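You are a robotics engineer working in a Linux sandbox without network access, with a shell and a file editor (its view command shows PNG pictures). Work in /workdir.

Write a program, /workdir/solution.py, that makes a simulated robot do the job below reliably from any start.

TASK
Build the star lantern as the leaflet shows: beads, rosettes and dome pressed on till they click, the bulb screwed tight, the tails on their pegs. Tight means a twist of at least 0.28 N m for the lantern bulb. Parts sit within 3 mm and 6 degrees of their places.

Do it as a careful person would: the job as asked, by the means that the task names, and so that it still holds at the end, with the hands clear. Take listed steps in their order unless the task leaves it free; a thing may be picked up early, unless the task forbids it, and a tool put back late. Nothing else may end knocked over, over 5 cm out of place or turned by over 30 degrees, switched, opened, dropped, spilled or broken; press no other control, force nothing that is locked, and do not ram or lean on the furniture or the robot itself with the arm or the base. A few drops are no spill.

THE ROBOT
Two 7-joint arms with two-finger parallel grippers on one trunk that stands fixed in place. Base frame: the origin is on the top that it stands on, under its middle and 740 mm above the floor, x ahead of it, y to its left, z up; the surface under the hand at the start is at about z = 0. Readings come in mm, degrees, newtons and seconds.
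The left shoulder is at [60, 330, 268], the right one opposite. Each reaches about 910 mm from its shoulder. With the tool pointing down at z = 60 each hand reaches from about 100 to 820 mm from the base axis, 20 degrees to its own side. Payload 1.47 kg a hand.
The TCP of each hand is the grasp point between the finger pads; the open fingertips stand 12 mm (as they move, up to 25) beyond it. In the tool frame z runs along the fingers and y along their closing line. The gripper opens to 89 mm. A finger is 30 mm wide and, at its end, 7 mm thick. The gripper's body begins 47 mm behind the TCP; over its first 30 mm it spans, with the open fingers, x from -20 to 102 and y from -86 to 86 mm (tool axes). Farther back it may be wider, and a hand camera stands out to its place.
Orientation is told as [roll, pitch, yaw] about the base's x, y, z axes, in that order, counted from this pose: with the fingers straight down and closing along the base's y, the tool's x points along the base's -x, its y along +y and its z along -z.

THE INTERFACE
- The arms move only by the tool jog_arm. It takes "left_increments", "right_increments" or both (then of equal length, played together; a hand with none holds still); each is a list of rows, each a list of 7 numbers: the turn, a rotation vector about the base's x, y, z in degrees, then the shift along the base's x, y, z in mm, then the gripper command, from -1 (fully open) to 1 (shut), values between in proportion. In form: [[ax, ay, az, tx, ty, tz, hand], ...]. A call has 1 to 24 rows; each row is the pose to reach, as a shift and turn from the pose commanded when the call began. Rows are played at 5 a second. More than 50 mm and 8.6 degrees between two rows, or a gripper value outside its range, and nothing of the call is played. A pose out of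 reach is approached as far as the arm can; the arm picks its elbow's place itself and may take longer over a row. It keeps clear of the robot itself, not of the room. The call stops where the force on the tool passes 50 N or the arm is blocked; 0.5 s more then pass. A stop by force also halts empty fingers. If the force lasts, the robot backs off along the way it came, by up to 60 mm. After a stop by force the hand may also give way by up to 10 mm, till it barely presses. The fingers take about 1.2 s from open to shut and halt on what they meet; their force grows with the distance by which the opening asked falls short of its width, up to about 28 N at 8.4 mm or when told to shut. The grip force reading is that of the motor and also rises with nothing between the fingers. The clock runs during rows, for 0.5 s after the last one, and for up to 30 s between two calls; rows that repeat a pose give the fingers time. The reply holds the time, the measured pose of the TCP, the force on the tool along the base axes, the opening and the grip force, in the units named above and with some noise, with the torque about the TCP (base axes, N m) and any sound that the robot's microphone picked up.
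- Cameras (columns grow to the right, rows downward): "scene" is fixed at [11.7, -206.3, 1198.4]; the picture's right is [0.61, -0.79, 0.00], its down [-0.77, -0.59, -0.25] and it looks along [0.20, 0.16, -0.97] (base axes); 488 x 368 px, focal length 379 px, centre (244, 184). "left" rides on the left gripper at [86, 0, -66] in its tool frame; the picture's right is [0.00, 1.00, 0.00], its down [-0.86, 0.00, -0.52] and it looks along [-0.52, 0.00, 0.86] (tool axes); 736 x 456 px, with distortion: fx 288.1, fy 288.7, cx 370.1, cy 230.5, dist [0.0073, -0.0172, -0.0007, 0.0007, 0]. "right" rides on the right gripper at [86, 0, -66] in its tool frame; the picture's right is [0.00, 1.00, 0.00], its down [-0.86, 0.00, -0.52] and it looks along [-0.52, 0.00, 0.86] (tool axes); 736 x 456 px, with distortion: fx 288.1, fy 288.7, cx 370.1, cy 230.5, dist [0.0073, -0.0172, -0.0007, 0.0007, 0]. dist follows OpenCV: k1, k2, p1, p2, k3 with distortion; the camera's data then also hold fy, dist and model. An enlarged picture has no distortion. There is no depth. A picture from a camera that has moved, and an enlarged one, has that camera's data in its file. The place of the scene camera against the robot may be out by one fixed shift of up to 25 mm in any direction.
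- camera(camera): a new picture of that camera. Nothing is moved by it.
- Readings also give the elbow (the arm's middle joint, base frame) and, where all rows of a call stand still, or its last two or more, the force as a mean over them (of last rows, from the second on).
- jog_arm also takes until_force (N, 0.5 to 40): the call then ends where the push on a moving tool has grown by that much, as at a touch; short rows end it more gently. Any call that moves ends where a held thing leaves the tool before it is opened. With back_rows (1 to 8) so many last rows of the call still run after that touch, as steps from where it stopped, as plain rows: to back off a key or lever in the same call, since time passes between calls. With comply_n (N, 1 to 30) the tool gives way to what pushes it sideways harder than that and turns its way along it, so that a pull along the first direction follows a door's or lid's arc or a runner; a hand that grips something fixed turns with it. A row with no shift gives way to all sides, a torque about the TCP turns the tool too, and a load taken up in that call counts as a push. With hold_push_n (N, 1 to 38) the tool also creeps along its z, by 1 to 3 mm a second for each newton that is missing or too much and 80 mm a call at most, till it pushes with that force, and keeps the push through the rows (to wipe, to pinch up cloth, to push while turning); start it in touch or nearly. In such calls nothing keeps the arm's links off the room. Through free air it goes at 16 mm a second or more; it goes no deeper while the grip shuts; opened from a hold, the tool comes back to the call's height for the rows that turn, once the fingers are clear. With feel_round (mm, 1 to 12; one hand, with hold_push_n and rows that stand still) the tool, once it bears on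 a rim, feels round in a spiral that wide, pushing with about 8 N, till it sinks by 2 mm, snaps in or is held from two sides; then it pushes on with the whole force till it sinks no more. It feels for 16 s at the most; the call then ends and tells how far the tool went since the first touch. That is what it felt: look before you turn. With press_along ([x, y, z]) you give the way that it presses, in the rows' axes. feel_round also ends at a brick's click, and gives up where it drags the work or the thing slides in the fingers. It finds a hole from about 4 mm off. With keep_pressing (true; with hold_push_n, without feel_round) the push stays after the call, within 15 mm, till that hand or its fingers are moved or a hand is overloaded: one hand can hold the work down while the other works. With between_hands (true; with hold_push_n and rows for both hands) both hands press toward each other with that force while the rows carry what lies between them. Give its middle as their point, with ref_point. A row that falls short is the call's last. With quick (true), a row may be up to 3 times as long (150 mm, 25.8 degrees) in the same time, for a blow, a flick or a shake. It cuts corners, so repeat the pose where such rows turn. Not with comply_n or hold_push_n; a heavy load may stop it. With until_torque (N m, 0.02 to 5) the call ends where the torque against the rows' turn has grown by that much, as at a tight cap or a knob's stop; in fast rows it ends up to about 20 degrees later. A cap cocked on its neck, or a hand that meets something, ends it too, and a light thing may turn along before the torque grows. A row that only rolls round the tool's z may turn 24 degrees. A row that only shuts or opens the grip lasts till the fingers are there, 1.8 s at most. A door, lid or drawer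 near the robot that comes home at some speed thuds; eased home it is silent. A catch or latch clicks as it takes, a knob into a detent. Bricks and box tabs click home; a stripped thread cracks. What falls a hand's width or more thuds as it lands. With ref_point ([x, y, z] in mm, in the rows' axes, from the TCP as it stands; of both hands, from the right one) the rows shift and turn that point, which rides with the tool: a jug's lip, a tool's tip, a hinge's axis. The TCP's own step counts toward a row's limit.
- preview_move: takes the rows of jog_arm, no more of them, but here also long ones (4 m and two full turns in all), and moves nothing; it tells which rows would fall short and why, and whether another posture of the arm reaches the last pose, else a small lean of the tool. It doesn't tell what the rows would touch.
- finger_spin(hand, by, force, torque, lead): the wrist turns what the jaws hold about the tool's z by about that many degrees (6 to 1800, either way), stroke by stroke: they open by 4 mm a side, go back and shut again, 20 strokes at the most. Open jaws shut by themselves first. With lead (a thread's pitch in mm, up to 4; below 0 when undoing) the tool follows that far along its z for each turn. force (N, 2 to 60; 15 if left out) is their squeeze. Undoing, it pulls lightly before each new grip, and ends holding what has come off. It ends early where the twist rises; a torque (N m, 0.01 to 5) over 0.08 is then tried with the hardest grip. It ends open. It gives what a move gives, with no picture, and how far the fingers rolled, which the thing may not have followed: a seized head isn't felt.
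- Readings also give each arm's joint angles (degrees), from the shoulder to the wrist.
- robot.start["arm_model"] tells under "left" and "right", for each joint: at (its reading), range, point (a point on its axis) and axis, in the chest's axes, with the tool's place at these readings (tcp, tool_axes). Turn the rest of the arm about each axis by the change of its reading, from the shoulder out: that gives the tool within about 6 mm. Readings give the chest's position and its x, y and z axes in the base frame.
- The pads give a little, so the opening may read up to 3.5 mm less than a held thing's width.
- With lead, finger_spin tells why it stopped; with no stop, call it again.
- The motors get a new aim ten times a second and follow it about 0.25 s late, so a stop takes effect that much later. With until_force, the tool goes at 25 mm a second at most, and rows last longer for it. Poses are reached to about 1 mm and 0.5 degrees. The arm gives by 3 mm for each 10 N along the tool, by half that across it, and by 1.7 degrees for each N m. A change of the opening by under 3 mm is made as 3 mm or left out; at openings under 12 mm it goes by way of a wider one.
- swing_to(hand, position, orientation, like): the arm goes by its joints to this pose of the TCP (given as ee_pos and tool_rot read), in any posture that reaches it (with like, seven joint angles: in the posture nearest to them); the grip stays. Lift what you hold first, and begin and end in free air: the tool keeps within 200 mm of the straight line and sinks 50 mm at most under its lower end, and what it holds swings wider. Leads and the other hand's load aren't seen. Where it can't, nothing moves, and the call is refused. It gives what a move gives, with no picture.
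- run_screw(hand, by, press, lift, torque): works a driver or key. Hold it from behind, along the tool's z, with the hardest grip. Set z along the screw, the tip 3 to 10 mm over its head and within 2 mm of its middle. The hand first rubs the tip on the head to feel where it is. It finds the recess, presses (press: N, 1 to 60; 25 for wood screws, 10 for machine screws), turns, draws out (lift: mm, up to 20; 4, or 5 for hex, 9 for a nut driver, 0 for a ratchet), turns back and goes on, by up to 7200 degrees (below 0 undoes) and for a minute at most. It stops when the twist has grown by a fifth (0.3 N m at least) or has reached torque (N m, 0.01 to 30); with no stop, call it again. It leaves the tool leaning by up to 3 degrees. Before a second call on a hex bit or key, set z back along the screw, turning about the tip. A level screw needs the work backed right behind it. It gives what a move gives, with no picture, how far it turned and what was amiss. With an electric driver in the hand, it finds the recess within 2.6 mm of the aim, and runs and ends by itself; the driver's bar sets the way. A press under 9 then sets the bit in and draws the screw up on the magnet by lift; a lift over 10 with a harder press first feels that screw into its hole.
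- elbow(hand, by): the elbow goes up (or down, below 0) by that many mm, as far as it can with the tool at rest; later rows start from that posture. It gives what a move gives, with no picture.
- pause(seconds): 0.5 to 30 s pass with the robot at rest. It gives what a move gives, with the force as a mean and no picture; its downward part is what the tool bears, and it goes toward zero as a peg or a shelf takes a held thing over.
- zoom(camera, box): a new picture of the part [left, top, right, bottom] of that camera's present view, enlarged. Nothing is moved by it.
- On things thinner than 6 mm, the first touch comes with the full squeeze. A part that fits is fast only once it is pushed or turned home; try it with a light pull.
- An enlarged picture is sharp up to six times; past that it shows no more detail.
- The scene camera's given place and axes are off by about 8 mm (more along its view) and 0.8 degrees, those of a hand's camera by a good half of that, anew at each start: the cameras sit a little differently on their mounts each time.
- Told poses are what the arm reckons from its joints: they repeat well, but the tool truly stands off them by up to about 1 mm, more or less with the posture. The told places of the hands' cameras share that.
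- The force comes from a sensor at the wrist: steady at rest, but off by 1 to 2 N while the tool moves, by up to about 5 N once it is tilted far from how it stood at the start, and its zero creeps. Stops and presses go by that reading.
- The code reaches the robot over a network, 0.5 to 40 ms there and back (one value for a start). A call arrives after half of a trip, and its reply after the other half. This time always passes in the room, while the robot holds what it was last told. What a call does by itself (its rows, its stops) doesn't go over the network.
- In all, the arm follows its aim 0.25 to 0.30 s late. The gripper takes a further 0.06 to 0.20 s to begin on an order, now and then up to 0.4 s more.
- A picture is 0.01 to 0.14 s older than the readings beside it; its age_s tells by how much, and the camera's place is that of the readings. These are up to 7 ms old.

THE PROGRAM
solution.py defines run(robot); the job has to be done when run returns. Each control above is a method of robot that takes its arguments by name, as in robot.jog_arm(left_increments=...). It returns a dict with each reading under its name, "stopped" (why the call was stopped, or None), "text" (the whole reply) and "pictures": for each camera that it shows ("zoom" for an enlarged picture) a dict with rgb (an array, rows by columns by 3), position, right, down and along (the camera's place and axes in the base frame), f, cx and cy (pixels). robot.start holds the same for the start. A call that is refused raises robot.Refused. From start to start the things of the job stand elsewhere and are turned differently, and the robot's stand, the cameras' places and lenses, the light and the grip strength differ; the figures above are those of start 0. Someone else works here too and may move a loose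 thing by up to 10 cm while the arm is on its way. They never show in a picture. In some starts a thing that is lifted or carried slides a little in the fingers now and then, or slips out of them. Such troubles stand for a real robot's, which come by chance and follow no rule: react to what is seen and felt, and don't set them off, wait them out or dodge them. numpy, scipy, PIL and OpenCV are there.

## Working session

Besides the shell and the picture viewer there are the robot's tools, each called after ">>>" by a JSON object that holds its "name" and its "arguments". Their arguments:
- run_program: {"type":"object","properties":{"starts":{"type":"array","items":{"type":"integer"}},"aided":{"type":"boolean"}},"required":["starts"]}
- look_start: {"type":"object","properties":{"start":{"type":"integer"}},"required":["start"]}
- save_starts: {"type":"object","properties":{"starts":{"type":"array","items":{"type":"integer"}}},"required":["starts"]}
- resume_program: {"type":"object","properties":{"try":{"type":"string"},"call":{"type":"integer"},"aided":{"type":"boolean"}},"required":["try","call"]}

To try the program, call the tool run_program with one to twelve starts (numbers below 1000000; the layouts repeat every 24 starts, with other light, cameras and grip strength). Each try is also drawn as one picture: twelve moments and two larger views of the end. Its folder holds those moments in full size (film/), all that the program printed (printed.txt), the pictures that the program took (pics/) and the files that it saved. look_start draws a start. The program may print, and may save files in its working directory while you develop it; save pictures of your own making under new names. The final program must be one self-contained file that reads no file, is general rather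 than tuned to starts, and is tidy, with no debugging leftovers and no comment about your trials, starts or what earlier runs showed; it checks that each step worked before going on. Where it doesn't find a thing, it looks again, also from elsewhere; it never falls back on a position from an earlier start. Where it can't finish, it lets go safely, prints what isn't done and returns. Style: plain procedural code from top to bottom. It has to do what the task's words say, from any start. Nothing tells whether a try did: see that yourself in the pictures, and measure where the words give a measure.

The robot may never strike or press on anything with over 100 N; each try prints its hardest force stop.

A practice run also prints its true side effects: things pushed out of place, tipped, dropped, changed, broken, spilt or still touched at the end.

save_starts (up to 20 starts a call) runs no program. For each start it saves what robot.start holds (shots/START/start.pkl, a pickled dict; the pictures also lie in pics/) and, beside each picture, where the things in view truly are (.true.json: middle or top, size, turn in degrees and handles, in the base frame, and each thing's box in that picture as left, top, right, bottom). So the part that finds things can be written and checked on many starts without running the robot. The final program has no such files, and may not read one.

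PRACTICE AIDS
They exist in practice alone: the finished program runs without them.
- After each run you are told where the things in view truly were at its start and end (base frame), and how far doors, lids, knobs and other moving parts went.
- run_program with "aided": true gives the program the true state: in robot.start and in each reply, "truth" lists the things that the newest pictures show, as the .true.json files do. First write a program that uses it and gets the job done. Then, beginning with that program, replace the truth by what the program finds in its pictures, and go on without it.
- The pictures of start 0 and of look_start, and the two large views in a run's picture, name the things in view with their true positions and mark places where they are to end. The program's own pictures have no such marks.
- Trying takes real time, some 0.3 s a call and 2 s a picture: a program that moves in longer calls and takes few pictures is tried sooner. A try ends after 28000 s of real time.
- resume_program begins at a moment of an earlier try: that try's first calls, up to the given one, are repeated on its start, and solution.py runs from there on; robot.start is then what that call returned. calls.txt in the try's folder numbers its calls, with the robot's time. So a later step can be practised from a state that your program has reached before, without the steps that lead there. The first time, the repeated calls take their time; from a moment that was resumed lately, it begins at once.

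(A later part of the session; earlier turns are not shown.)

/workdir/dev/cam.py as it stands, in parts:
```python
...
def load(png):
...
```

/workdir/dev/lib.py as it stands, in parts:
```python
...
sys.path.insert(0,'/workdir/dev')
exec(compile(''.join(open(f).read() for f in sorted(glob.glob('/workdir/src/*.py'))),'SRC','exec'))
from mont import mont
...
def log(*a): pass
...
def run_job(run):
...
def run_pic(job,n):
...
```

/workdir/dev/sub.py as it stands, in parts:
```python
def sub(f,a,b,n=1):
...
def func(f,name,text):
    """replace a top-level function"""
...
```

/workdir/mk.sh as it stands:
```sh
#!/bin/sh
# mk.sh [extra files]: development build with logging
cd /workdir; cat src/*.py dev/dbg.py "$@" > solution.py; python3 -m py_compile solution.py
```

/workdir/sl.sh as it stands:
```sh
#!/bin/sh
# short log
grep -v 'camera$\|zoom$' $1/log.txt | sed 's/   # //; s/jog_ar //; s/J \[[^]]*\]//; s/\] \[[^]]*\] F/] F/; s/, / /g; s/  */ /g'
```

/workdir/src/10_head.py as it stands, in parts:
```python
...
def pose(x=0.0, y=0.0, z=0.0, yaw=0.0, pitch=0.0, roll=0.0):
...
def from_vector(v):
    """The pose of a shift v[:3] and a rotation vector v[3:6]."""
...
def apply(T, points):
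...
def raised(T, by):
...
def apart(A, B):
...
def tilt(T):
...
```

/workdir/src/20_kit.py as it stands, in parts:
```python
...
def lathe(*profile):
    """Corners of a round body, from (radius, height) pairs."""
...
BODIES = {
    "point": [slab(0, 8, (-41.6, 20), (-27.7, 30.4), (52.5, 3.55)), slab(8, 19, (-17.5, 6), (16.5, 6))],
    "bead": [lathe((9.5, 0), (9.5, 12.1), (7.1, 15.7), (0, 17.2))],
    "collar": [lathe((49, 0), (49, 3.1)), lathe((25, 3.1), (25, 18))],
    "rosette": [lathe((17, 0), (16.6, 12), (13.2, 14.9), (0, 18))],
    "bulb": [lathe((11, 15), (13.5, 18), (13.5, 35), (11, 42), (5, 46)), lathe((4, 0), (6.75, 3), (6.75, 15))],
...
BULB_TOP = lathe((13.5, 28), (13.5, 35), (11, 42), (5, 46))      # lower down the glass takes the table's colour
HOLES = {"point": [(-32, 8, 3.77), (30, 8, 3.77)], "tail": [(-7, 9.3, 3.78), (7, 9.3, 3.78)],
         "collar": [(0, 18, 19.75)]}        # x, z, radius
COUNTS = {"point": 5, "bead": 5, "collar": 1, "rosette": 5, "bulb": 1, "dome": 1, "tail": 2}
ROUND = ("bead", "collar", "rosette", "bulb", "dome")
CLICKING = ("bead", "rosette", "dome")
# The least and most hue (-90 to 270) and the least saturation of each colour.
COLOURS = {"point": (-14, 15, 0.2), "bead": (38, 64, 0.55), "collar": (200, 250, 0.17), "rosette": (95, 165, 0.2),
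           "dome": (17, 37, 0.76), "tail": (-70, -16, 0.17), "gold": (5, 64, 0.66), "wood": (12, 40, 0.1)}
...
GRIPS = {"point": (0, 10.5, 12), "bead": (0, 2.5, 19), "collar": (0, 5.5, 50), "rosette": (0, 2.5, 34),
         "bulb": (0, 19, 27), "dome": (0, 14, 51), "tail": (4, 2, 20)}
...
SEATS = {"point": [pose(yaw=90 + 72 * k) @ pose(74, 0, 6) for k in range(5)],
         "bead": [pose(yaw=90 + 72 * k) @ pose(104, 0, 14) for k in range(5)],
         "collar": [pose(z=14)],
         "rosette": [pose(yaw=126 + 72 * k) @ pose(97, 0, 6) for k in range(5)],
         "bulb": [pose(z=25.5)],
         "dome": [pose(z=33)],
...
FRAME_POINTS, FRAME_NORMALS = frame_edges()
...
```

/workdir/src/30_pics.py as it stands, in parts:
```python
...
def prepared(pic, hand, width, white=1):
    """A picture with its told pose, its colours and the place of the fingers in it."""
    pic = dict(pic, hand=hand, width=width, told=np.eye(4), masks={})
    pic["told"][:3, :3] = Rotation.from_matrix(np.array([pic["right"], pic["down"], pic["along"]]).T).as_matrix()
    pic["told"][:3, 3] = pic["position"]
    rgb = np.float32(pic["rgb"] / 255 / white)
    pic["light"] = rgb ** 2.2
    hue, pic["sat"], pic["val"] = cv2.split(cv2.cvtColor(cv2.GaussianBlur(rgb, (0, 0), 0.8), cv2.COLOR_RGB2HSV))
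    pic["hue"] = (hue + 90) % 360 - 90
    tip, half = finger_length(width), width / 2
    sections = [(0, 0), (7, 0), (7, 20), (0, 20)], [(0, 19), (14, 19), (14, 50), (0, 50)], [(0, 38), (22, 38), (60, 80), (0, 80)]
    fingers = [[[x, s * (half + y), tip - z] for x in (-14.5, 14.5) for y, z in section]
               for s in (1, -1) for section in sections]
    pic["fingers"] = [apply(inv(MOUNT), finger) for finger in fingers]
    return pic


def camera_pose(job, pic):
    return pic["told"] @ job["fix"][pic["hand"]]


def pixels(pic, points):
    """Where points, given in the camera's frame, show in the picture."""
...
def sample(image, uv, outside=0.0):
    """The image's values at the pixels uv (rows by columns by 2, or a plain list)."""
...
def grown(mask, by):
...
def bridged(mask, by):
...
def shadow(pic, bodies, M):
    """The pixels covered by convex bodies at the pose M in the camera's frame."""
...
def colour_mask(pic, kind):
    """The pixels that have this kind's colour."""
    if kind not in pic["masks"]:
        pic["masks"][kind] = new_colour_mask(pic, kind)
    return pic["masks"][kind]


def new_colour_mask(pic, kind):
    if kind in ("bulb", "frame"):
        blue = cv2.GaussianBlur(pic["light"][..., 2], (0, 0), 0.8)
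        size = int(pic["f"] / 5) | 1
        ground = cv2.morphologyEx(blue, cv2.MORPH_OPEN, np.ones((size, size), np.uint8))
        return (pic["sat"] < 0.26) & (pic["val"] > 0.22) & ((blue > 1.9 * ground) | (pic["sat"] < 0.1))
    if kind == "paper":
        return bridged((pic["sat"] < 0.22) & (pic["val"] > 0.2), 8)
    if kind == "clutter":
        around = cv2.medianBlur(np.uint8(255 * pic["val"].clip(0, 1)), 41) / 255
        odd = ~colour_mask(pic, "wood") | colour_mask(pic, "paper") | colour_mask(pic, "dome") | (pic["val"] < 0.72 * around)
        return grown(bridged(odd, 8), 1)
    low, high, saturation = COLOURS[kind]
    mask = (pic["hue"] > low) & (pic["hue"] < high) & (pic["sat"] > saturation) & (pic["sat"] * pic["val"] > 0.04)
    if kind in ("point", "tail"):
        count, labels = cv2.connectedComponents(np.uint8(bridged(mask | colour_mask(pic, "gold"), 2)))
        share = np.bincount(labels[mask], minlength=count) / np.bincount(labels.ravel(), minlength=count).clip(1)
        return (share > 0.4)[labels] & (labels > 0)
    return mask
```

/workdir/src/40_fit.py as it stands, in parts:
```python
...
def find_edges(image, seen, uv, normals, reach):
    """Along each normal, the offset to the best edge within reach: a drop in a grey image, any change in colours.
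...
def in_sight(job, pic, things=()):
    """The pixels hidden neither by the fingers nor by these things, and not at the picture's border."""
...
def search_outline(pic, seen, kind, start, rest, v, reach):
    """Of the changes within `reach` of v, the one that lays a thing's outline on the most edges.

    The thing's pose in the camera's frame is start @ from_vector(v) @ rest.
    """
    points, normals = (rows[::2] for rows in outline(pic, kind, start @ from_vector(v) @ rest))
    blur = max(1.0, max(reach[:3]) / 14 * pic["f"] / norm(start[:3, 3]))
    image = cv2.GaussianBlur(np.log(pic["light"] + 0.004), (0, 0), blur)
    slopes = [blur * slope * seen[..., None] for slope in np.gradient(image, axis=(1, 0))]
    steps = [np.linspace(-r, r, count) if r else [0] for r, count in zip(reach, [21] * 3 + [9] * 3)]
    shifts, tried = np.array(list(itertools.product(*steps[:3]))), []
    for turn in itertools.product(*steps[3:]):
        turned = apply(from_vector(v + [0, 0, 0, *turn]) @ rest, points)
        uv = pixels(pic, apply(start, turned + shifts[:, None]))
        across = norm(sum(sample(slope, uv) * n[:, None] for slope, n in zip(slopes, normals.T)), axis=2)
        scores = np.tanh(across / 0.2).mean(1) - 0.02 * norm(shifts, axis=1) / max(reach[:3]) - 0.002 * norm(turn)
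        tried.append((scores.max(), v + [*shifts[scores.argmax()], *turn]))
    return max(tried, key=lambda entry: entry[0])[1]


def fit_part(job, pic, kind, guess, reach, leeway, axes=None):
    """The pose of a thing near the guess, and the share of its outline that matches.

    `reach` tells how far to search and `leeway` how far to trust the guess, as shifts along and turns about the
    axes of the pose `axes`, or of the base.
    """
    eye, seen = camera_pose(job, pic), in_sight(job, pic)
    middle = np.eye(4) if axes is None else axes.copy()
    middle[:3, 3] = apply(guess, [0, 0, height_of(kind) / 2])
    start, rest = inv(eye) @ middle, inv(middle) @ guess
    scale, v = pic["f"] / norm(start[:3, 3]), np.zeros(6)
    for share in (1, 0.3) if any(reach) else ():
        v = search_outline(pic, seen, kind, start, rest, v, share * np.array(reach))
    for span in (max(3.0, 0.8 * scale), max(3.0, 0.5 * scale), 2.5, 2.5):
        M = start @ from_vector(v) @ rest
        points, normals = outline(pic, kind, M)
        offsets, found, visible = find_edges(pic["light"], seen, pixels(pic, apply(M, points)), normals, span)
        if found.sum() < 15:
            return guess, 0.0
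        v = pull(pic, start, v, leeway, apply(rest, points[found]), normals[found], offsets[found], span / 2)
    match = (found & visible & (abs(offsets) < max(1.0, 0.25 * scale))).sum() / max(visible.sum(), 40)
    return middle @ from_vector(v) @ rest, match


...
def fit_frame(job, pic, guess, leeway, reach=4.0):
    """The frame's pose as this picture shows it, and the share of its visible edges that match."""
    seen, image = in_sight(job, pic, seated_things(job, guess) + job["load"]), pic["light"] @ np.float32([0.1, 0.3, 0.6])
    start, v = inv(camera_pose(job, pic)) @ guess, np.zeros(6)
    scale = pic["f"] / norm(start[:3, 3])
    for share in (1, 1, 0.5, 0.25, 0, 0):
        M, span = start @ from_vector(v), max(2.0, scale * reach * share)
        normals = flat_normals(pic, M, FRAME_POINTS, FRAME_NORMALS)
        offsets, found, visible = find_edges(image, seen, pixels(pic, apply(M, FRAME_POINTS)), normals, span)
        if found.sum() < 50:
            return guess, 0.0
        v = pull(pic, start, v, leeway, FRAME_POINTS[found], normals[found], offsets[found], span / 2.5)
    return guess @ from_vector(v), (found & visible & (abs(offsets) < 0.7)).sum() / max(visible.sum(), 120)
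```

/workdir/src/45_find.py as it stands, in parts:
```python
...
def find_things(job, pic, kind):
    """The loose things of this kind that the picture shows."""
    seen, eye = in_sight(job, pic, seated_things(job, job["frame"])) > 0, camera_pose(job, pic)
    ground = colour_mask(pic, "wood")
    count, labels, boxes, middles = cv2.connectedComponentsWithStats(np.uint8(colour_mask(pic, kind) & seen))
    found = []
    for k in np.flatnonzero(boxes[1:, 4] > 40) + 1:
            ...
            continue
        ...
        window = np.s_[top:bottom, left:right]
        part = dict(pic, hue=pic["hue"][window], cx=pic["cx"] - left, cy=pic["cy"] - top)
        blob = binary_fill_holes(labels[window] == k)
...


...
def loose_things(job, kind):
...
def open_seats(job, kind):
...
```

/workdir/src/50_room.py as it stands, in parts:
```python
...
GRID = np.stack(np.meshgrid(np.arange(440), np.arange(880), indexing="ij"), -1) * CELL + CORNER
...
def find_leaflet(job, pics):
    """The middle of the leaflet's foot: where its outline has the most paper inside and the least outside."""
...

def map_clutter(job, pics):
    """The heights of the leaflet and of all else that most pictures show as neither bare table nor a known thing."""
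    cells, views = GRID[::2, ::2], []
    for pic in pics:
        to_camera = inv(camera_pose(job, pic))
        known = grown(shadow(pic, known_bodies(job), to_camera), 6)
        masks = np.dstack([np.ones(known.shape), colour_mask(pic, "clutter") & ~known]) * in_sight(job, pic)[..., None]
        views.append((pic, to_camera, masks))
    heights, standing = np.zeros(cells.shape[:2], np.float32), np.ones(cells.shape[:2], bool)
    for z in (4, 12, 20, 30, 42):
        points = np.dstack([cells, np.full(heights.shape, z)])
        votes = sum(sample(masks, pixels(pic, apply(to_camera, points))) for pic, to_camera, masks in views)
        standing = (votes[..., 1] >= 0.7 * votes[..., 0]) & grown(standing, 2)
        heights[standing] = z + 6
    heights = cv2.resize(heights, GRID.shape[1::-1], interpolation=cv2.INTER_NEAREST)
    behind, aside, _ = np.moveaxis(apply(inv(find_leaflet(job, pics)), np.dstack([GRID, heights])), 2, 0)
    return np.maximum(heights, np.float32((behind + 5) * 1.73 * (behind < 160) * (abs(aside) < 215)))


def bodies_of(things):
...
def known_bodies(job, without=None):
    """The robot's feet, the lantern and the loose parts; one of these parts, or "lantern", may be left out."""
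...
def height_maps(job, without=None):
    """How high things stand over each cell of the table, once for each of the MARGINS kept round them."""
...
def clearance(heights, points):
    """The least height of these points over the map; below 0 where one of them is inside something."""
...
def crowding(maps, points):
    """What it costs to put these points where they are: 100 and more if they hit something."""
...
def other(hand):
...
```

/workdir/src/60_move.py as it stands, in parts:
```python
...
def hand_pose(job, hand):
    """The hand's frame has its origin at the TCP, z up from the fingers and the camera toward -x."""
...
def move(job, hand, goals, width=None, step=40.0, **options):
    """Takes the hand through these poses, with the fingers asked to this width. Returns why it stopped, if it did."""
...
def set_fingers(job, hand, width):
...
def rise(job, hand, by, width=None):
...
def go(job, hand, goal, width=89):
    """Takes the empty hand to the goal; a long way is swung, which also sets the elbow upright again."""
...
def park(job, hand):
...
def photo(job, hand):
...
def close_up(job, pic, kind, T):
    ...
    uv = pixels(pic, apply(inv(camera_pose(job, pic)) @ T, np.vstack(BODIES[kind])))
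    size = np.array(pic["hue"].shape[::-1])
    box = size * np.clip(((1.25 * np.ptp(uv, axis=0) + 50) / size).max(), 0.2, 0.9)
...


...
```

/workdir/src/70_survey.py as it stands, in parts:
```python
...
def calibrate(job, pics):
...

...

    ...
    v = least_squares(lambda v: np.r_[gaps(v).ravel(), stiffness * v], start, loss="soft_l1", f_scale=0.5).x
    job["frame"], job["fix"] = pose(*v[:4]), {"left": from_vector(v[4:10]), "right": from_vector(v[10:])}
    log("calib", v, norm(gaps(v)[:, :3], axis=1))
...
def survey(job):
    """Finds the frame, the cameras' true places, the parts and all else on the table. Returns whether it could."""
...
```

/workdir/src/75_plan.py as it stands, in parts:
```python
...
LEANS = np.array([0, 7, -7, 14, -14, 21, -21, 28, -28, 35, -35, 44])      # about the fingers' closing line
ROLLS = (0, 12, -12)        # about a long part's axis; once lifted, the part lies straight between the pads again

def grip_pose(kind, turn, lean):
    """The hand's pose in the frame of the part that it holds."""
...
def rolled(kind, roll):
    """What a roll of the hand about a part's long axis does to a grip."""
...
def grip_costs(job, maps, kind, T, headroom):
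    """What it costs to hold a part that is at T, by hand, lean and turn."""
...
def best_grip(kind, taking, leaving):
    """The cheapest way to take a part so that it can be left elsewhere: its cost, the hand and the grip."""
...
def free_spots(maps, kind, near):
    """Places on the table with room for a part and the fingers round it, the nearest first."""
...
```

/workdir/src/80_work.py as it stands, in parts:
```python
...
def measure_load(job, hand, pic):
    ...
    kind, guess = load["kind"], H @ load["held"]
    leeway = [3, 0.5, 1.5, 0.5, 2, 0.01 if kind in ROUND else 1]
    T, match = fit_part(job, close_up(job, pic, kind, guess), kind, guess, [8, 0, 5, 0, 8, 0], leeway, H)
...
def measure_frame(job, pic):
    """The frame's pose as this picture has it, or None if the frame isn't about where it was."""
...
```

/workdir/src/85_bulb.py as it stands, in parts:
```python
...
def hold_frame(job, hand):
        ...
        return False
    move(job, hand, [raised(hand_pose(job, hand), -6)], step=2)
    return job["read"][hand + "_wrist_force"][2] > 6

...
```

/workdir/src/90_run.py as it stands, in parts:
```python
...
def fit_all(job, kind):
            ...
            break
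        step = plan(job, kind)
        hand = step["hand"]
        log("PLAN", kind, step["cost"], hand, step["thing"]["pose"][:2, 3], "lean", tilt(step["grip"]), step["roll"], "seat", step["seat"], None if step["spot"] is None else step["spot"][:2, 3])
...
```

```bash
cd /workdir/dev && cat > t17.py <<'E'
from lib import *
job=run_job('/workdir/runs/021_start22'); 
P=[run_pic(job,n) for n in (143,161,178,197,235)]
for prof in ([(9.5,0),(9.5,12.1),(7.1,15.7),(0,17.2)],[(9.25,0),(9.25,11.9),(6.9,15.4),(0,16.9)],[(9.25,0),(9.25,12.1),(7,15.5),(0,17.2)],[(8.9,0),(9.25,1),(9.25,12.1),(7,15.5),(0,17.2)]):
    BODIES['bead']=[lathe(*prof)]
    for pic,H in P:
        guess=H@inv(grip_pose('bead',0,0))
        T,m=fit_part(job,pic,'bead',guess,[8,0,5,0,8,0],[3,.5,5,.5,2,.01],H)
        print(H[:3,:3].T@(T-guess)[:3,3],round(m,2),round(tilt(T),1),end=' | ')
    print()
E
python3 t17.py
```

```text
[ 2.11  0.1  -1.61] 0.98 0.3 | [ 2.89 -0.25 -2.56] 0.99 0.3 | [ 1.81 -0.03 -2.87] 0.97 0.2 | [ 2.84 -0.04 -4.52] 0.94 7.0 | [ 2.62  0.18 -4.35] 0.78 6.7 | 
[0.13 0.07 0.49] 0.97 0.4 | [ 0.98 -0.29 -0.53] 0.97 0.4 | [ 2.14  0.06 -3.55] 0.58 0.4 | [ 0.84 -0.08 -2.36] 0.91 7.2 | [ 1.1   0.06 -2.63] 0.75 6.7 | 
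[ 0.62  0.09 -0.1 ] 0.96 0.4 | [ 1.43 -0.28 -1.09] 0.98 0.4 | [ 0.34 -0.05 -1.37] 0.94 0.2 | [ 1.29 -0.06 -2.94] 0.91 7.2 | [ 1.6   0.06 -3.24] 0.71 6.8 | 
[-0.45  0.06  0.77] 0.89 0.3 | [ 0.42 -0.29 -0.28] 0.94 0.4 | [-0.73 -0.08 -0.48] 0.92 0.2 | [ 0.07 -0.08 -1.93] 0.95 7.4 | [ 1.21 -0.07 -3.25] 0.7 6.7 | 
```

```bash
cd /workdir && ls -ld --time-style=full-iso runs/* | awk '{print $7,$9}' | cut -c1-8,19- | tr '\n' ' '; ls -l --time-style=full-iso runs/013_start48 runs/013_start59 runs/021_start22| awk '{print $7,$9}' | cut -c1-8,19- | tr '\n' ' '
```

```text
03:55:44 runs/002_start1 03:57:19 runs/004_start0 03:58:36 runs/005_start0 04:00:43 runs/006_start0 04:00:40 runs/006_start22 04:02:36 runs/007_start24 04:03:14 runs/007_start25 04:02:38 runs/007_start26 04:02:37 runs/007_start27 04:02:38 runs/007_start28 04:02:59 runs/007_start29 04:03:18 runs/007_start30 04:02:58 runs/007_start31 04:03:17 runs/007_start32 04:02:56 runs/007_start33 04:02:56 runs/007_start34 04:03:15 runs/007_start35 04:05:03 runs/008_start36 04:05:04 runs/008_start37 04:05:00 runs/008_start38 04:05:02 runs/008_start39 04:04:45 runs/008_start40 04:04:28 runs/008_start41 04:04:26 runs/008_start42 04:04:24 runs/008_start43 04:04:46 runs/008_start44 04:04:25 runs/008_start45 04:04:42 runs/008_start46 04:04:43 runs/008_start47 04:05:42 runs/009_start14 04:07:07 runs/010_start14 04:11:33 runs/011_start0 04:22:25 runs/012_start0 04:26:20 runs/013_start0 04:26:20 runs/013_start14 04:26:18 runs/013_start19 04:26:24 runs/013_start22 04:26:17 runs/013_start6 04:26:25 runs/013_start8 04:39:46 runs/014_start0 04:45:33 runs/015_start0 04:54:22 runs/016_start0 04:58:21 runs/017_start0 05:17:43 runs/018_start0 05:23:22 runs/019_start0 05:47:58 runs/021_start22     05:36:05 after_bead.pkl 05:45:26 after_bulb.pkl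 05:36:29 after_collar.pkl 05:45:53 after_dome.pkl 05:31:42 after_point.pkl 05:40:25 after_rosette.pkl 05:47:26 after_tail.pkl 00:00:00 calls.txt 05:47:58 film 00:00:00 film.png 05:47:29 log.txt 05:47:26 pics 05:46:19 plan422.pkl 05:47:29 printed.txt 05:35:28 search225.pkl 05:27:28 solution.py 05:29:13 survey.pkl 05:47:26 truths.pkl ls: cannot access 'runs/013_start48': No such file or directory
ls: cannot access 'runs/013_start59': No such file or directory
```

```bash
cd /workdir && grep -l keep_pressing dev/*.py runs/*/solution.py; grep -h keep_pressing runs/*/log.txt | cut -c1-400; ./sl.sh runs/021_start22 | sed -n '/^370/,/^392/p' | cut -c1-330
```

```text
370 t686 l [381.7 441.7 90.4] F [0.1 0.1 -0.5] Tz 0.0 w 26.8 27.8 
371 t688 l {'until_force': 4} [380.8 441.5 77.6] F [0.5 -0.1 0.1] Tz 0.0 w 26.8 27.8 stopped in row 6: FORCE
touch [ 0.15 -0.27 8.05]
372 t718 finger l {'by': 400 'force': 15 'torque': 0.07 'lead': 3} [380.7 441.2 74.8] F [0.0 0.2 -0.4] Tz 0.0 w 40.4 0.0 fingers rolled: 400.0 | strokes: 4
373 t719 l [380.7 441.2 74.8] F [0.0 0.0 -0.4] Tz 0.0 w 52.4 0.0 
374 t721 l [380.1 440.9 134.3] F [0.0 0.1 -0.2] Tz 0.0 w 52.4 0.1 
frame [-0.6 1.01 0.02 -0.01 -0. -0.6 ] 0.99
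376 t723 l [380.1 443.2 190.2] F [0.2 0.1 -0.5] Tz -0.01 w 41.6 0.1 
377 t724 swing_ l [381.3 441.1 190.1] F [0.2 0.1 -0.2] Tz 0.0 w 41.6 0.1 
378 t726 l [381.7 441.0 123.2] F [0.2 0.0 0.0] Tz 0.0 w 41.6 0.1 
hold 18.18
379 t730 swing_ r [343.2 19.2 190.2] F [0.9 0.1 -0.5] Tz 0.0 w 88.4 0.0 
380 t735 r [439.1 308.4 61.9] F [0.7 -0.1 -0.5] Tz 0.06 w 0.0 22.3 
381 t738 r {'until_force': 4} [439.0 308.8 29.1] F [0.8 -0.5 0.3] Tz 0.06 w 0.0 22.8 stopped in row 11: FORCE
382 t740 r [439.6 309.7 29.1] F [-0.6 -2.6 6.9] Tz 0.12 w 0.0 22.6 
frame [-0.15 -1.06 -0.14 0.02 -0.01 0.21] 0.95
384 t742 l {'until_force': 8} [380.8 441.9 73.4] F [0.3 0.0 -0.6] Tz 0.0 w 41.6 0.0 
385 t782 finger l {'by': 900 'force': 28 'torque': 0.36 'lead': 3} [380.5 442.1 69.5] F [0.3 0.0 -0.1] Tz 0.0 w 40.4 0.1 fingers rolled: 468.0 | strokes: 5 | stopped: the twist at the wrist rose to the torque asked for
386 t783 l [380.5 442.1 69.5] F [0.4 0.1 -0.4] Tz 0.0 w 40.4 0.2 
387 t784 l [380.7 441.7 119.9] F [0.5 0.0 -0.3] Tz 0.0 w 40.4 0.0 
388 t786 r [438.6 309.4 53.1] F [0.8 0.1 -0.2] Tz 0.06 w 0.0 23.0 
389 t790 r [343.7 18.8 189.5] F [0.9 0.1 -0.3] Tz 0.0 w 88.8 0.1 
390 t794 swing_ r [172.9 -640.1 330.2] F [0.9 0.2 -0.1] Tz 0.0 w 88.8 0.0 
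frame [ 0.18 0.21 -0.06 -0.02 0.02 2.68] 0.98
sits bulb 0 [ 0.25 -0.81 0. 0. 0. 0. ] 0.89 0.95
PLAN dome 3.74 left [303.92 243.31] lean 0.0 0 seat 0 None
392 t797 l [381.6 440.9 189.8] F [0.5 0.0 -0.2] Tz 0.0 w 64.4 0.0 
```

```bash
cd /workdir && cat dev/sub.py && python3 - <<'E'
import sys; sys.path.insert(0,'/workdir/dev')
from sub import *
sub('20','lathe((9.5, 0), (9.5, 12.1), (7.1, 15.7), (0, 17.2))','lathe((9.1, 0), (9.25, 1), (9.25, 12), (6.95, 15.45), (0, 17))')
sub('20','HOLES = {','''TAIL_UNDERSIDE = np.array([[x, y, 0] for x in range(-16, 93, 4)
                           for y in np.linspace(-1, 1, 7) * np.interp(x, [30, 90], [10, 18])])
HOLES = {''')
sub('80','leeway = [3, 0.5, 1.5, 0.5, 2,','leeway = [2, 0.5, 1.3, 0.5, 2,')
sub('75',"# about a long part's axis; once lifted, the part lies straight between the pads again","# about a long part's axis; such a grip is only good for moving the part to a better spot")
func('75','plan','''
def seating_costs(job, maps, kind, S):
    """What it costs to press a part on at S, by hand, lean and turn."""
    upright = np.where(abs(LEANS) > (0 if kind == "bulb" else 15), np.inf, (LEANS / 6) ** 2)
    return upright[:, None] + grip_costs(job, maps, kind, S, 60)


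def plan(job, kind):
    """The next move of a part of this kind: straight to a seat or, where no hand does that well, to a better spot."""
    maps, takings, options = height_maps(job), [], []
    seats = {seat: job["frame"] @ SEATS[kind][seat] for seat in open_seats(job, kind)}
    seatings = {seat: seating_costs(job, maps, kind, S) for seat, S in seats.items()}
    for thing in loose_things(job, kind):
        others = height_maps(job, thing)
        for roll in [0] if kind in ROUND else ROLLS:
            taking = grip_costs(job, others, kind, thing["pose"] @ rolled(kind, roll), 70) + 4 * abs(roll)
            takings.append((taking, thing, roll))
            for seat in [] if roll else seats:
                blocked = kind == "tail" and clearance(others[1], apply(seats[seat], TAIL_UNDERSIDE[70:])) < 0
                options.append((*best_grip(kind, taking + 150 * blocked, seatings[seat]), thing, roll, seat, None))
    detour = 8
    floor = min(taking[0].min() for taking in takings) + min(map(np.min, seatings.values())) + detour
    for spot in free_spots(maps, kind, job["frame"])[:16]:
        if min(option[0] for option in options) <= floor + 6:
            break
        for yaw in [0] if kind in ROUND else range(0, 360, 20):
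            T = pose(*spot, 0, yaw) @ pose(-np.vstack(BODIES[kind])[:, 0].mean())
            there = grip_costs(job, maps, kind, T, 70)
            onward = detour + min(best_grip(kind, there, seating)[0] for seating in seatings.values())
            options += [(*best_grip(kind, taking + onward, there), thing, roll, None, T)
                        for taking, thing, roll in takings]
    best = min(options, key=lambda option: option[0])
    return dict(zip(("cost", "hand", "grip", "thing", "roll", "seat", "spot"), best))
''')
sub('85','''    move(job, hand, [raised(hand_pose(job, hand), -6)], step=2)
    return job["read"][hand + "_wrist_force"][2] > 6''','''    move(job, hand, [hand_pose(job, hand)] * 6, hold_push_n=18, press_along=[0, 0, -1], keep_pressing=True)
    return job["read"][hand + "_wrist_force"][2] > 8''')
open('src/87_slide.py','w').write('''# ---------------------------------------------------------------- room for the tails

def best_shift(job):
    """The small shift of the lantern that leaves the best room for its tails, or None if it is fine where it is."""
    maps = height_maps(job, "lantern")
    tailless = height_maps(dict(job, loose=[]), "lantern")

    def cost(shift):
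        frame = shift @ job["frame"]
        seats = [frame @ S for S in SEATS["tail"]]
        return (crowding(maps, apply(raised(frame, -5), FRAME_POINTS)) + norm(shift[:2, 3]) / 5
                + sum(crowding(tailless, apply(raised(S, -5), TAIL_UNDERSIDE)) for S in seats)
                + sum(min(seating_costs(job, tailless, "tail", S).min(), 500) for S in seats))

    shifts = [pose(x, y) for x, y in itertools.product(range(-40, 41, 5), repeat=2)]
    best = min((shift for shift in shifts if apart(shift @ job["frame"], job["home"]) < 41), key=cost, default=pose())
    log("shift", best[:2, 3], cost(pose()), cost(best))
    return best if cost(best) < cost(pose()) - 15 else None


def slide_lantern(job, shift):
    """Takes the lantern by its dome and slides it over the table."""
    maps, dome = height_maps(job, "lantern"), job["frame"] @ SEATS["dome"][0]
    _, hand, grip = best_grip("dome", *(seating_costs(job, maps, "dome", T) for T in (dome, shift @ dome)))
    if not (park(job, other(hand)) and go(job, hand, raised(dome @ grip, 55), 70)):
        return
    if measure_frame(job, photo(job, hand)) is None:
        return
    H = job["frame"] @ SEATS["dome"][0] @ grip
    if not move(job, hand, [raised(H, 45), H], until_force=8):
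        set_fingers(job, hand, GRIPS["dome"][2] - 5)
        move(job, hand, [shift @ H], step=4, until_force=12)
        job["frame"] = pose(*(hand_pose(job, hand) - H)[:2, 3]) @ job["frame"]
        set_fingers(job, hand, 70)
    rise(job, hand, 60)
    measure_frame(job, photo(job, hand))


''')
sub('70','''job["frame"], job["fix"] = pose(*v[:4]), {"left": from_vector(v[4:10]), "right": from_vector(v[10:])}''','''job["frame"] = job["home"] = pose(*v[:4])
    job["fix"] = {"left": from_vector(v[4:10]), "right": from_vector(v[10:])}''')
sub('90','''        step = plan(job, kind)
''','''        shift = best_shift(job) if kind == "tail" else None
        if shift is not None:
            slide_lantern(job, shift)
            continue
        step = plan(job, kind)
''')
E
./mk.sh; cat dev/t11.py; ls runs/013_start19
```

```text
def sub(f,a,b,n=1):
    f=f if '/' in f else __import__('glob').glob('/workdir/src/'+f+'*')[0]
    s=open(f).read(); assert a in s,(f,a); assert n!=1 or s.count(a)==1,(f,a,s.count(a)); open(f,'w').write(s.replace(a,b))
def func(f,name,text):
    """replace a top-level function"""
    import re
    f=__import__('glob').glob('/workdir/src/'+f+'*')[0]; s=open(f).read()
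    a=s.index('def '+name+'('); b=s.index('\n\n\n',a)+3
    open(f,'w').write(s[:a]+(text.strip('\n')+'\n\n\n' if text else '')+s[b:])
from lib import *
import time
for f in sorted(glob.glob('/workdir/runs/013_*')):
    s=int(f.split('start')[1]); tr=truth_list(pickle.load(open(glob.glob(f'/workdir/runs/00[78]_start{s+24}')[0]+'/truth.pkl','rb')))
    job=pickle.load(open(f+'/survey.pkl','rb')); pics=[prepared(p,p['hand'],p['width'],job['white'][p['hand']]) for p in job.pop('pics')]
    job.update(loose=[],load=[],seated=[],barred=[])
    t0=time.time(); note_things(job,pics); job['clutter']=map_clutter(job,pics); T=job['loose']
    print(s,len(T),'%.0fs'%(time.time()-t0),' '.join(t['kind'][:2]+'%.0f'%min([apart(t['pose'],u['pose']) for u in T if u['kind']==t['kind']]+[999]) for t in tr if t['kind']!='frame'))
    line=''
    for kind in COUNTS:
        for n in range(12):
            if not loose_things(job,kind): break
            t0=time.time(); st=plan(job,kind); line+=' %s%s%.0f%s(%.0fs)'%(kind[:2],st['hand'][0].upper(),st['cost'],'*' if st['seat'] is None else '',time.time()-t0)
            if st['seat'] is None: st['thing']['pose']=st['spot']
            else: job['loose']=[t for t in job['loose'] if t is not st['thing']]; job['seated'].append((kind,st['seat']))
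    print(line)
calls.txt
film
film.png
log.txt
pics
printed.txt
solution.py
survey.pkl
```

```bash
cd /workdir && python3 - <<'E'
import sys; sys.path.insert(0,'/workdir/dev')
from sub import *
sub('87','''    shifts = [pose(x, y) for x, y in itertools.product(range(-40, 41, 5), repeat=2)]
''','''    if cost(pose()) < 20:
        return None
    shifts = [pose(x, y) for x, y in itertools.product(range(-40, 41, 8), repeat=2)]
''')
E
cd dev; cat > t18.py <<'E'
from lib import *
import lib,time
lib.log=print
for f in sorted(glob.glob('/workdir/runs/013_*')):
    job=pickle.load(open(f+'/survey.pkl','rb')); pics=[prepared(p,p['hand'],p['width'],job['white'][p['hand']]) for p in job.pop('pics')]
    job.update(load=[],seated=[],barred=[],home=job['frame']); job['clutter']=map_clutter(job,pics)
    job['loose']=loose_things(job,'tail'); job['seated']=[(k,s) for k in COUNTS if k!='tail' for s in range(COUNTS[k])]
    t0=time.time(); s=best_shift(job); print(f,time.time()-t0)
    if s is not None: job['frame']=s@job['frame']; best_shift(job)
    st=plan(job,'tail'); print(st['cost'],st['seat'])
E
python3 t18.py
```

```text
Traceback (most recent call last):
  File "/workdir/dev/t18.py", line 6, in <module>
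    job.update(load=[],seated=[],barred=[],home=job['frame']); job['clutter']=map_clutter(job,pics)
                                                                              ~~~~~~~~~~~^^^^^^^^^^
  File "SRC", line 586, in map_clutter
  File "SRC", line 606, in known_bodies
KeyError: 'loose'
```

```bash
cd /workdir/dev; sed -i "s/job.update(load=\[\],seated=\[\],barred=\[\],home=job\['frame'\]);/job.update(load=[],loose=[],seated=[],barred=[],home=job['frame']); note_things(job,pics);/" t18.py; python3 t18.py
```

```text
/workdir/runs/013_start0 0.03725099563598633
4.242106029405179 0
/workdir/runs/013_start14 0.03378915786743164
3.7544654741908503 0
shift [24.  8.] 249.8266150850848 10.176688700608578
/workdir/runs/013_start19 1.120732307434082
21.466766663536824 None
/workdir/runs/013_start22 0.03404092788696289
8.66117119814503 1
/workdir/runs/013_start6 0.03317093849182129
4.157717164318742 0
/workdir/runs/013_start8 0.0274655818939209
5.158874613396481 0
```

```bash
cd /workdir; cat >> dev/dbg.py <<'E'
_run=run
def run(robot):
    import traceback
    try: _run(robot)
    except Exception: log('CRASH',traceback.format_exc()); print('CRASH')
E
./mk.sh
```

```text
(no output)
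```

>>> {"name": "run_program", "arguments": {"starts": [12,19,15,18,9,16,23,1,2,3,5,8], "aided": true}}

```text
start 12: the program ran to its end; ended at 888 s after 433 calls; force stops 0; side effects: none; picture: runs/022_start12/film.png
truly, at the start (base frame, mm): lantern frame middle [323.0, -226.0, 21.0], turned -90.0 degrees; red star point middle [203.0, -20.0, 10.0], turned -7.0 degrees; red star point middle [227.0, 84.0, 10.0], turned 40.0 degrees; red star point middle [104.0, 147.0, 10.0], turned -120.0 degrees; red star point middle [396.0, 26.0, 10.0], turned 11.0 degrees; blue collar middle [498.0, 342.0, 9.0], turned -91.0 degrees; pink lantern tail middle [379.0, 165.0, 7.0], turned 55.0 degrees; pink lantern tail middle [533.0, 156.0, 7.0], turned 46.0 degrees; yellow bead middle [343.0, -405.0, 9.0], turned 99.0 degrees; green rosette middle [321.0, -630.0, 9.0], turned -51.0 degrees; yellow bead middle [618.0, -436.0, 9.0], turned 9.0 degrees; green rosette middle [378.0, -569.0, 9.0], turned 88.0 degrees; yellow bead middle [194.0, -547.0, 9.0], turned 171.0 degrees; green rosette middle [181.0, -413.0, 9.0], turned 62.0 degrees; yellow bead middle [521.0, -498.0, 9.0], turned -93.0 degrees; green rosette middle [261.0, -503.0, 9.0], turned -121.0 degrees
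truly, at the end (base frame, mm): lantern frame middle [346.0, -204.0, 21.0], turned -93.0 degrees; red star point middle [369.0, -280.0, 16.0], turned -76.0 degrees; red star point middle [378.0, -131.0, 16.0], turned 68.0 degrees; red star point middle [282.0, -247.0, 16.0], turned -148.0 degrees; red star point middle [287.0, -155.0, 16.0], turned 140.0 degrees; red star point middle [428.0, -209.0, 16.0], turned -3.0 degrees; blue collar middle [349.0, -205.0, 23.0], turned -160.0 degrees; pink lantern tail middle [188.0, -115.0, 11.0], turned 178.0 degrees; pink lantern tail middle [178.0, -275.0, 11.0], turned 177.0 degrees; yellow bead middle [262.0, -260.0, 23.0], turned 134.0 degrees; green rosette middle [252.0, -199.0, 15.0], turned 100.0 degrees; yellow bead middle [269.0, -139.0, 23.0], turned -134.0 degrees; green rosette middle [431.0, -152.0, 15.0], turned 144.0 degrees; yellow bead middle [452.0, -210.0, 23.0], turned -142.0 degrees; green rosette middle [314.0, -295.0, 15.0], turned 1.0 degrees; yellow bead middle [386.0, -108.0, 23.0], turned -5.0 degrees
end

start 19: the simulator could not run this start; take another

start 15: the program ran to its end; ended at 955 s after 445 calls; force stops 0; side effects: none; picture: runs/022_start15/film.png
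truly, at the start (base frame, mm): lantern frame middle [303.0, -142.0, 21.0], turned 95.0 degrees; red star point middle [288.0, 75.0, 10.0], turned -4.0 degrees; red star point middle [280.0, 157.0, 10.0], turned 0.0 degrees; red star point middle [218.0, 371.0, 10.0], turned 41.0 degrees; red star point middle [101.0, 99.0, 10.0], turned 79.0 degrees; red star point middle [447.0, 126.0, 10.0], turned 117.0 degrees; blue collar middle [629.0, 171.0, 9.0], turned 157.0 degrees; pink lantern tail middle [408.0, 240.0, 7.0], turned 159.0 degrees; pink lantern tail middle [367.0, 381.0, 7.0], turned 18.0 degrees; yellow bead middle [457.0, -556.0, 9.0], turned 9.0 degrees; green rosette middle [161.0, -418.0, 9.0], turned 137.0 degrees; yellow bead middle [376.0, -364.0, 9.0], turned -11.0 degrees; green rosette middle [585.0, -415.0, 9.0], turned -48.0 degrees; yellow bead middle [466.0, -337.0, 9.0], turned -124.0 degrees; green rosette middle [248.0, -603.0, 9.0], turned -123.0 degrees; yellow bead middle [318.0, -448.0, 9.0], turned -37.0 degrees
truly, at the end (base frame, mm): lantern frame middle [267.0, -139.0, 21.0], turned 98.0 degrees; red star point middle [333.0, -177.0, 16.0], turned -28.0 degrees; red star point middle [249.0, -217.0, 16.0], turned -100.0 degrees; red star point middle [186.0, -150.0, 16.0], turned -172.0 degrees; red star point middle [229.0, -69.0, 16.0], turned 116.0 degrees; red star point middle [321.0, -86.0, 16.0], turned 44.0 degrees; blue collar middle [264.0, -141.0, 23.0], turned 36.0 degrees; pink lantern tail middle [439.0, -197.0, 11.0], turned 8.0 degrees; pink lantern tail middle [417.0, -37.0, 11.0], turned 8.0 degrees; yellow bead middle [219.0, -47.0, 23.0], turned -168.0 degrees; green rosette middle [194.0, -207.0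, 15.0], turned -134.0 degrees; yellow bead middle [354.0, -188.0, 23.0], turned -4.0 degrees; green rosette middle [178.0, -94.0, 15.0], turned -169.0 degrees; yellow bead middle [245.0, -241.0, 23.0], turned 86.0 degrees; green rosette middle [306.0, -227.0, 15.0], turned -69.0 degrees; yellow bead middle [338.0, -69.0, 23.0], turned 40.0 degrees
end

start 18: the program ran to its end; ended at 933 s after 464 calls; force stops 0; side effects: none; picture: runs/022_start18/film.png
truly, at the start (base frame, mm): lantern frame middle [269.0, -113.0, 21.0], turned 8.0 degrees; red star point middle [257.0, 131.0, 10.0], turned 9.0 degrees; red star point middle [140.0, 190.0, 10.0], turned -93.0 degrees; red star point middle [497.0, 464.0, 10.0], turned -138.0 degrees; red star point middle [292.0, 449.0, 10.0], turned 40.0 degrees; red star point middle [412.0, 150.0, 10.0], turned 111.0 degrees; blue collar middle [413.0, 285.0, 9.0], turned -99.0 degrees; pink lantern tail middle [430.0, 375.0, 7.0], turned -180.0 degrees; pink lantern tail middle [604.0, 335.0, 7.0], turned -167.0 degrees; yellow bead middle [528.0, -346.0, 9.0], turned -161.0 degrees; green rosette middle [305.0, -402.0, 9.0], turned 162.0 degrees; yellow bead middle [458.0, -164.0, 9.0], turned -5.0 degrees; green rosette middle [630.0, -306.0, 9.0], turned -91.0 degrees; yellow bead middle [354.0, -340.0, 9.0], turned -130.0 degrees; green rosette middle [400.0, -402.0, 9.0], turned -180.0 degrees; yellow bead middle [279.0, -490.0, 9.0], turned -43.0 degrees
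truly, at the end (base frame, mm): lantern frame middle [278.0, -75.0, 21.0], turned 7.0 degrees; red star point middle [349.0, -38.0, 16.0], turned 25.0 degrees; red star point middle [200.0, -58.0, 16.0], turned 170.0 degrees; red star point middle [240.0, -141.0, 16.0], turned -118.0 degrees; red star point middle [331.0, -129.0, 16.0], turned -47.0 degrees; red star point middle [268.0, 7.0, 16.0], turned 97.0 degrees; blue collar middle [278.0, -73.0, 23.0], turned -162.0 degrees; pink lantern tail middle [378.0, -227.0, 11.0], turned -83.0 degrees; pink lantern tail middle [219.0, -247.0, 11.0], turned -83.0 degrees; yellow bead middle [264.0, 30.0, 23.0], turned -65.0 degrees; green rosette middle [211.0, -1.0, 15.0], turned -105.0 degrees; yellow bead middle [348.0, -147.0, 23.0], turned 4.0 degrees; green rosette middle [373.0, -90.0, 15.0], turned -52.0 degrees; yellow bead middle [371.0, -28.0, 23.0], turned -113.0 degrees; green rosette middle [324.0, 13.0, 15.0], turned -158.0 degrees; yellow bead middle [176.0, -53.0, 23.0], turned -23.0 degrees
Not done: bulb [0]
end

start 9: the simulator could not run this start; take another

start 16: the simulator could not run this start; take another

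start 23: the simulator could not run this start; take another

start 1: the simulator could not run this start; take another

start 2: the simulator could not run this start; take another

start 3: the simulator could not run this start; take another

start 5: the simulator could not run this start; take another

start 8: the simulator could not run this start; take another
```

```bash
cd /workdir; ls -d runs/022*; ls -l --time-style=full-iso runs/022*/log.txt runs/022*/solution.py | awk '{print $7,$9}' | cut -c1-8,19-; python3 dev/rep.py $(ls -d runs/022*/log.txt | xargs -n1 dirname); free -g; nproc
```

```text
runs/022_start1
runs/022_start12
runs/022_start15
runs/022_start16
runs/022_start18
runs/022_start19
runs/022_start2
runs/022_start23
runs/022_start3
runs/022_start5
runs/022_start8
runs/022_start9
05:54:22 runs/022_start1/log.txt
05:53:17 runs/022_start1/solution.py
06:28:29 runs/022_start12/log.txt
05:53:18 runs/022_start12/solution.py
06:29:35 runs/022_start15/log.txt
05:53:18 runs/022_start15/solution.py
05:54:51 runs/022_start16/log.txt
05:52:27 runs/022_start16/solution.py
06:26:25 runs/022_start18/log.txt
05:53:18 runs/022_start18/solution.py
06:10:45 runs/022_start19/log.txt
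05:52:51 runs/022_start19/solution.py
05:54:18 runs/022_start2/log.txt
05:52:27 runs/022_start2/solution.py
05:54:36 runs/022_start23/log.txt
05:52:50 runs/022_start23/solution.py
06:10:40 runs/022_start3/log.txt
05:52:27 runs/022_start3/solution.py
05:54:46 runs/022_start5/log.txt
05:52:27 runs/022_start5/solution.py
06:10:42 runs/022_start8/log.txt
05:52:52 runs/022_start8/solution.py
05:54:36 runs/022_start9/log.txt
05:52:52 runs/022_start9/solution.py
022_start1  |
022_start12 calib1.3 found20 min2.1 ..|@90 poR c3 held@100(-1.6 0.5 -2.8 t2 m0.91) .|@122 poL c17* chk(1 m0.52 c0.97) .++|@183 beR c3 <snap> STOP@197( it sank and bears again, or is held from two sides) F-0.2 |@200 beR c3 <snap> STOP@214( it sank and bears again, or is held from two sides) F0.4 +|@235 coL c3 chk(8 m0.91 c0.82) +++++|@333 buR c0 spin400 [hold 13.93] STOP@357( the twist at the wrist rose to the torque asked for) spin493 |@363 doR c4 chk(6 m0.85 c0.87) <snap> [shift [24. 24.] 3172.15 18.33] |@387 taR c4 [shift [0. 8.] 21.52 13.11] |@402 taL c38 held@415(-2.7 -0.1 -0.3 t1 m0.62) STOP@419( it sank and bears again, or is held from two sides) F3.9 sit(1.5 m0.55 c0.83) |
022_start15 calib1.0 found20 min2.8 ....|@121 poL c17* .+|@168 beR c3 STOP@182( it sank and bears again, or is held from two sides) F1.2 <snap> ++|@220 beR c15 F0.9 <snap> frm@238(4.5 3.2 m0.99) sit(0.8 m0.57 c0.79) .++++|@323 roR c30* held@334(-0.0 0.6 -0.4 t0 m0.42) +|@353 buR c0 spin400 [hold 12.29] STOP@379( the twist at the wrist rose to the torque asked for) spin688 |@385 doR c4 <snap> [shift [-40.   0.] 434.14 8.5] ..|
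022_start16 calib0.7 |
022_start18 calib0.7 found20 min2.5 |@60 poL c3 STOP@68( the held thing left the tool) .|@85 poL c3 sit(2.0 m0.80 c0.91) .|@118 poL c15 chk(1 m0.54 c0.98) held@129(-0.6 0.5 -0.9 t2 m0.57) frm@129(1.4 0.0 m0.72) .|@150 beR c3 F1.5 <snap> +|@187 beR c3 F1.4 <snap> frm@206(4.0 -0.9 m0.98) ++.+++|@304 roR c36* SHORT@312 ++|@350 buR c13* |@363 buR c1 chk(0 m0.88 c0.31) |@371 buR c1 chk(0 m0.95 c0.42) |@380 buR c1 chk(0 m0.98 c0.42) |@389 buR c1 chk(1 m0.95 c0.46) |@392 doR c1 <snap> [shift [ 8. 40.] 686.49 16.13] |@414 taL c7 sit(0.2 m0.58 c0.83) |@431 taL c38* chk(14 m0.70 c0.92) |@445 taR c8 sit(2.0 m0.66 c0.93) |
022_start19 calib1.9 |
022_start2  |
022_start23  |
022_start3 calib0.7 |
022_start5 SHORT@52 calib0.8 |
022_start8 calib0.4 |
022_start9  |
               total        used        free      shared  buff/cache   available
Mem:               3           0           3           0           0           3
Swap:              0           0           0
2
```

```bash
cd /workdir && python3 - <<'E'
import sys,re,glob; sys.path.insert(0,'/workdir/dev')
from sub import *
sub('30','''    """A picture with its told pose, its colours and the place of the fingers in it."""
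    pic = dict(pic, hand=hand, width=width, told=np.eye(4), masks={})''','''    """A picture with its told pose, its colour cast and the place of the fingers in it."""
    pic = dict(pic, hand=hand, width=width, white=white, shape=pic["rgb"].shape[:2], told=np.eye(4), masks={})''')
sub('30','''    rgb = np.float32(pic["rgb"] / 255 / white)
    pic["light"] = rgb ** 2.2
    hue, pic["sat"], pic["val"] = cv2.split(cv2.cvtColor(cv2.GaussianBlur(rgb, (0, 0), 0.8), cv2.COLOR_RGB2HSV))
    pic["hue"] = (hue + 90) % 360 - 90
''','')
sub('30','''def camera_pose(''','''def colours(pic):
    return pic["rgb"] / np.float32(255 * pic["white"])


def light(pic):
    return cv2.pow(colours(pic), 2.2)


def camera_pose(''')
func('30','new_colour_mask','''
def new_colour_mask(pic, kind):
    hue, sat, val = cv2.split(cv2.cvtColor(cv2.GaussianBlur(colours(pic), (0, 0), 0.8), cv2.COLOR_RGB2HSV))
    if kind in ("bulb", "frame"):
        blue = cv2.GaussianBlur(light(pic)[..., 2], (0, 0), 0.8)
        size = int(pic["f"] / 5) | 1
        ground = cv2.morphologyEx(blue, cv2.MORPH_OPEN, np.ones((size, size), np.uint8))
        return (sat < 0.26) & (val > 0.22) & ((blue > 1.9 * ground) | (sat < 0.1))
    if kind == "paper":
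        return bridged((sat < 0.22) & (val > 0.2), 8)
    if kind == "clutter":
        around = cv2.medianBlur(np.uint8(255 * val.clip(0, 1)), 41) / 255
        odd = ~colour_mask(pic, "wood") | colour_mask(pic, "paper") | colour_mask(pic, "dome") | (val < 0.72 * around)
        return grown(bridged(odd, 8), 1)
    low, high, saturation = COLOURS[kind]
    mask = ((hue - low) % 360 < high - low) & (sat > saturation) & (sat * val > 0.04)
    if kind in ("point", "tail"):
        count, labels = cv2.connectedComponents(np.uint8(bridged(mask | colour_mask(pic, "gold"), 2)))
        share = np.bincount(labels[mask], minlength=count) / np.bincount(labels.ravel(), minlength=count).clip(1)
        return (share > 0.4)[labels] & (labels > 0)
    return mask
''')
sub('20','The least and most hue (-90 to 270) and','The least and most hue and')
for f in glob.glob('src/*.py'):
    s=open(f).read(); s=s.replace('pic["hue"].shape','pic["shape"]').replace('hue=pic["hue"][window]','shape=seen[window].shape')
    s=s.replace('offsets, found, visible = find_edges(pic["light"], seen','offsets, found, visible = find_edges(image, seen').replace('eye, seen = camera_pose(job, pic), in_sight(job, pic)\n    middle','eye, seen, image = camera_pose(job, pic), in_sight(job, pic), light(pic)\n    middle').replace('pic["light"]','light(pic)')
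    open(f,'w').write(s)
func('50','map_clutter','''
def map_clutter(job, pics):
    """The heights of the leaflet and of all else that most pictures show as neither bare table nor a known thing."""
    cells, levels = GRID[::2, ::2], (4, 12, 20, 30, 42)
    heights, standing = np.zeros(cells.shape[:2], np.float32), np.ones(cells.shape[:2], bool)
    votes = dict.fromkeys(levels, 0)
    for pic in pics:
        to_camera = inv(camera_pose(job, pic))
        unknown = colour_mask(pic, "clutter") & ~grown(shadow(pic, known_bodies(job), to_camera), 6)
        vote = (unknown - 0.7) * in_sight(job, pic)
        for z in levels:
            votes[z] += sample(vote, pixels(pic, apply(to_camera, np.dstack([cells, heights + z]))))
    for z in levels:
        standing = (votes[z] >= 0) & grown(standing, 2)
        heights[standing] = z + 6
    heights = cv2.resize(heights, GRID.shape[1::-1], interpolation=cv2.INTER_NEAREST)
    behind, aside, _ = np.moveaxis(apply(inv(find_leaflet(job, pics)), np.dstack([GRID, heights])), 2, 0)
    return np.maximum(heights, np.float32((behind + 5) * 1.73 * (behind < 160) * (abs(aside) < 215)))
''')
E
grep -n '"hue"\|"sat"\|"val"' src/*; cd dev; python3 t19.py; cd ..; ./sl.sh runs/022_start18 | sed -n '/^6[1-9] /,/^76 /p' | cut -c1-250 | head -24
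```

```text
import 103 97 0.5
load 120 120 0.5
prep 22 121 121 0.5
frame 160 141 6.9
note 247 228 19.4
clutter 296 228 20.9
plan 296 242 21.2
61 t133 l [238.2 -82.3 189.0] F [0.2 -0.1 -0.2] Tz -0.02 w 26.0 0.1 
62 t137 swing_ l [490.0 463.8 189.9] F [0.3 -0.1 -0.5] Tz -0.01 w 26.0 0.0 
63 t139 l [499.4 469.6 105.5] F [0.2 -0.2 -0.1] Tz 0.0 w 26.0 0.0 
check point [-0.13 0.72 -0. -0. 0. -0.1 ] 0.79 0.76
65 t142 l [500.8 467.2 56.0] F [0.2 0.2 0.1] Tz 0.0 w 26.0 0.0 
66 t143 l {'until_force': 6} [500.3 468.2 35.3] F [0.3 -0.2 0.2] Tz -0.01 w 26.0 0.0 
67 t145 l [500.4 468.1 35.4] F [0.4 -0.4 0.4] Tz -0.01 w 12.0 28.3 
68 t147 l [481.0 406.1 88.4] F [-0.1 -0.1 -0.3] Tz 0.0 w 0.0 21.9 stopped in row 4: the held thing left the tool
69 t148 l [481.1 406.2 88.3] F [0.1 -0.1 0.1] Tz -0.01 w 0.0 22.2 
70 t150 l [481.0 406.5 148.3] F [-0.2 -0.2 -0.1] Tz -0.01 w 0.0 22.0 
PLAN point 2.68 left [413.07 144.69] lean 0.0 0 seat 0 None
71 t152 l [481.4 405.7 189.8] F [0.3 -0.2 -0.1] Tz -0.01 w 26.0 0.2 
72 t155 swing_ l [413.1 144.1 190.3] F [0.1 0.1 0.1] Tz -0.01 w 26.0 0.1 
73 t157 l [412.7 145.4 105.6] F [0.1 0.1 0.0] Tz -0.02 w 26.0 0.0 
check point [ 0.53 0.16 -0. 0. 0. -0.16] 0.8 0.96
75 t159 l [412.9 145.2 55.6] F [-0.1 0.1 0.1] Tz 0.0 w 26.0 0.0 
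76 t161 l {'until_force': 6} [412.5 145.2 35.3] F [-0.4 -0.2 0.2] Tz -0.01 w 26.0 0.1 
```

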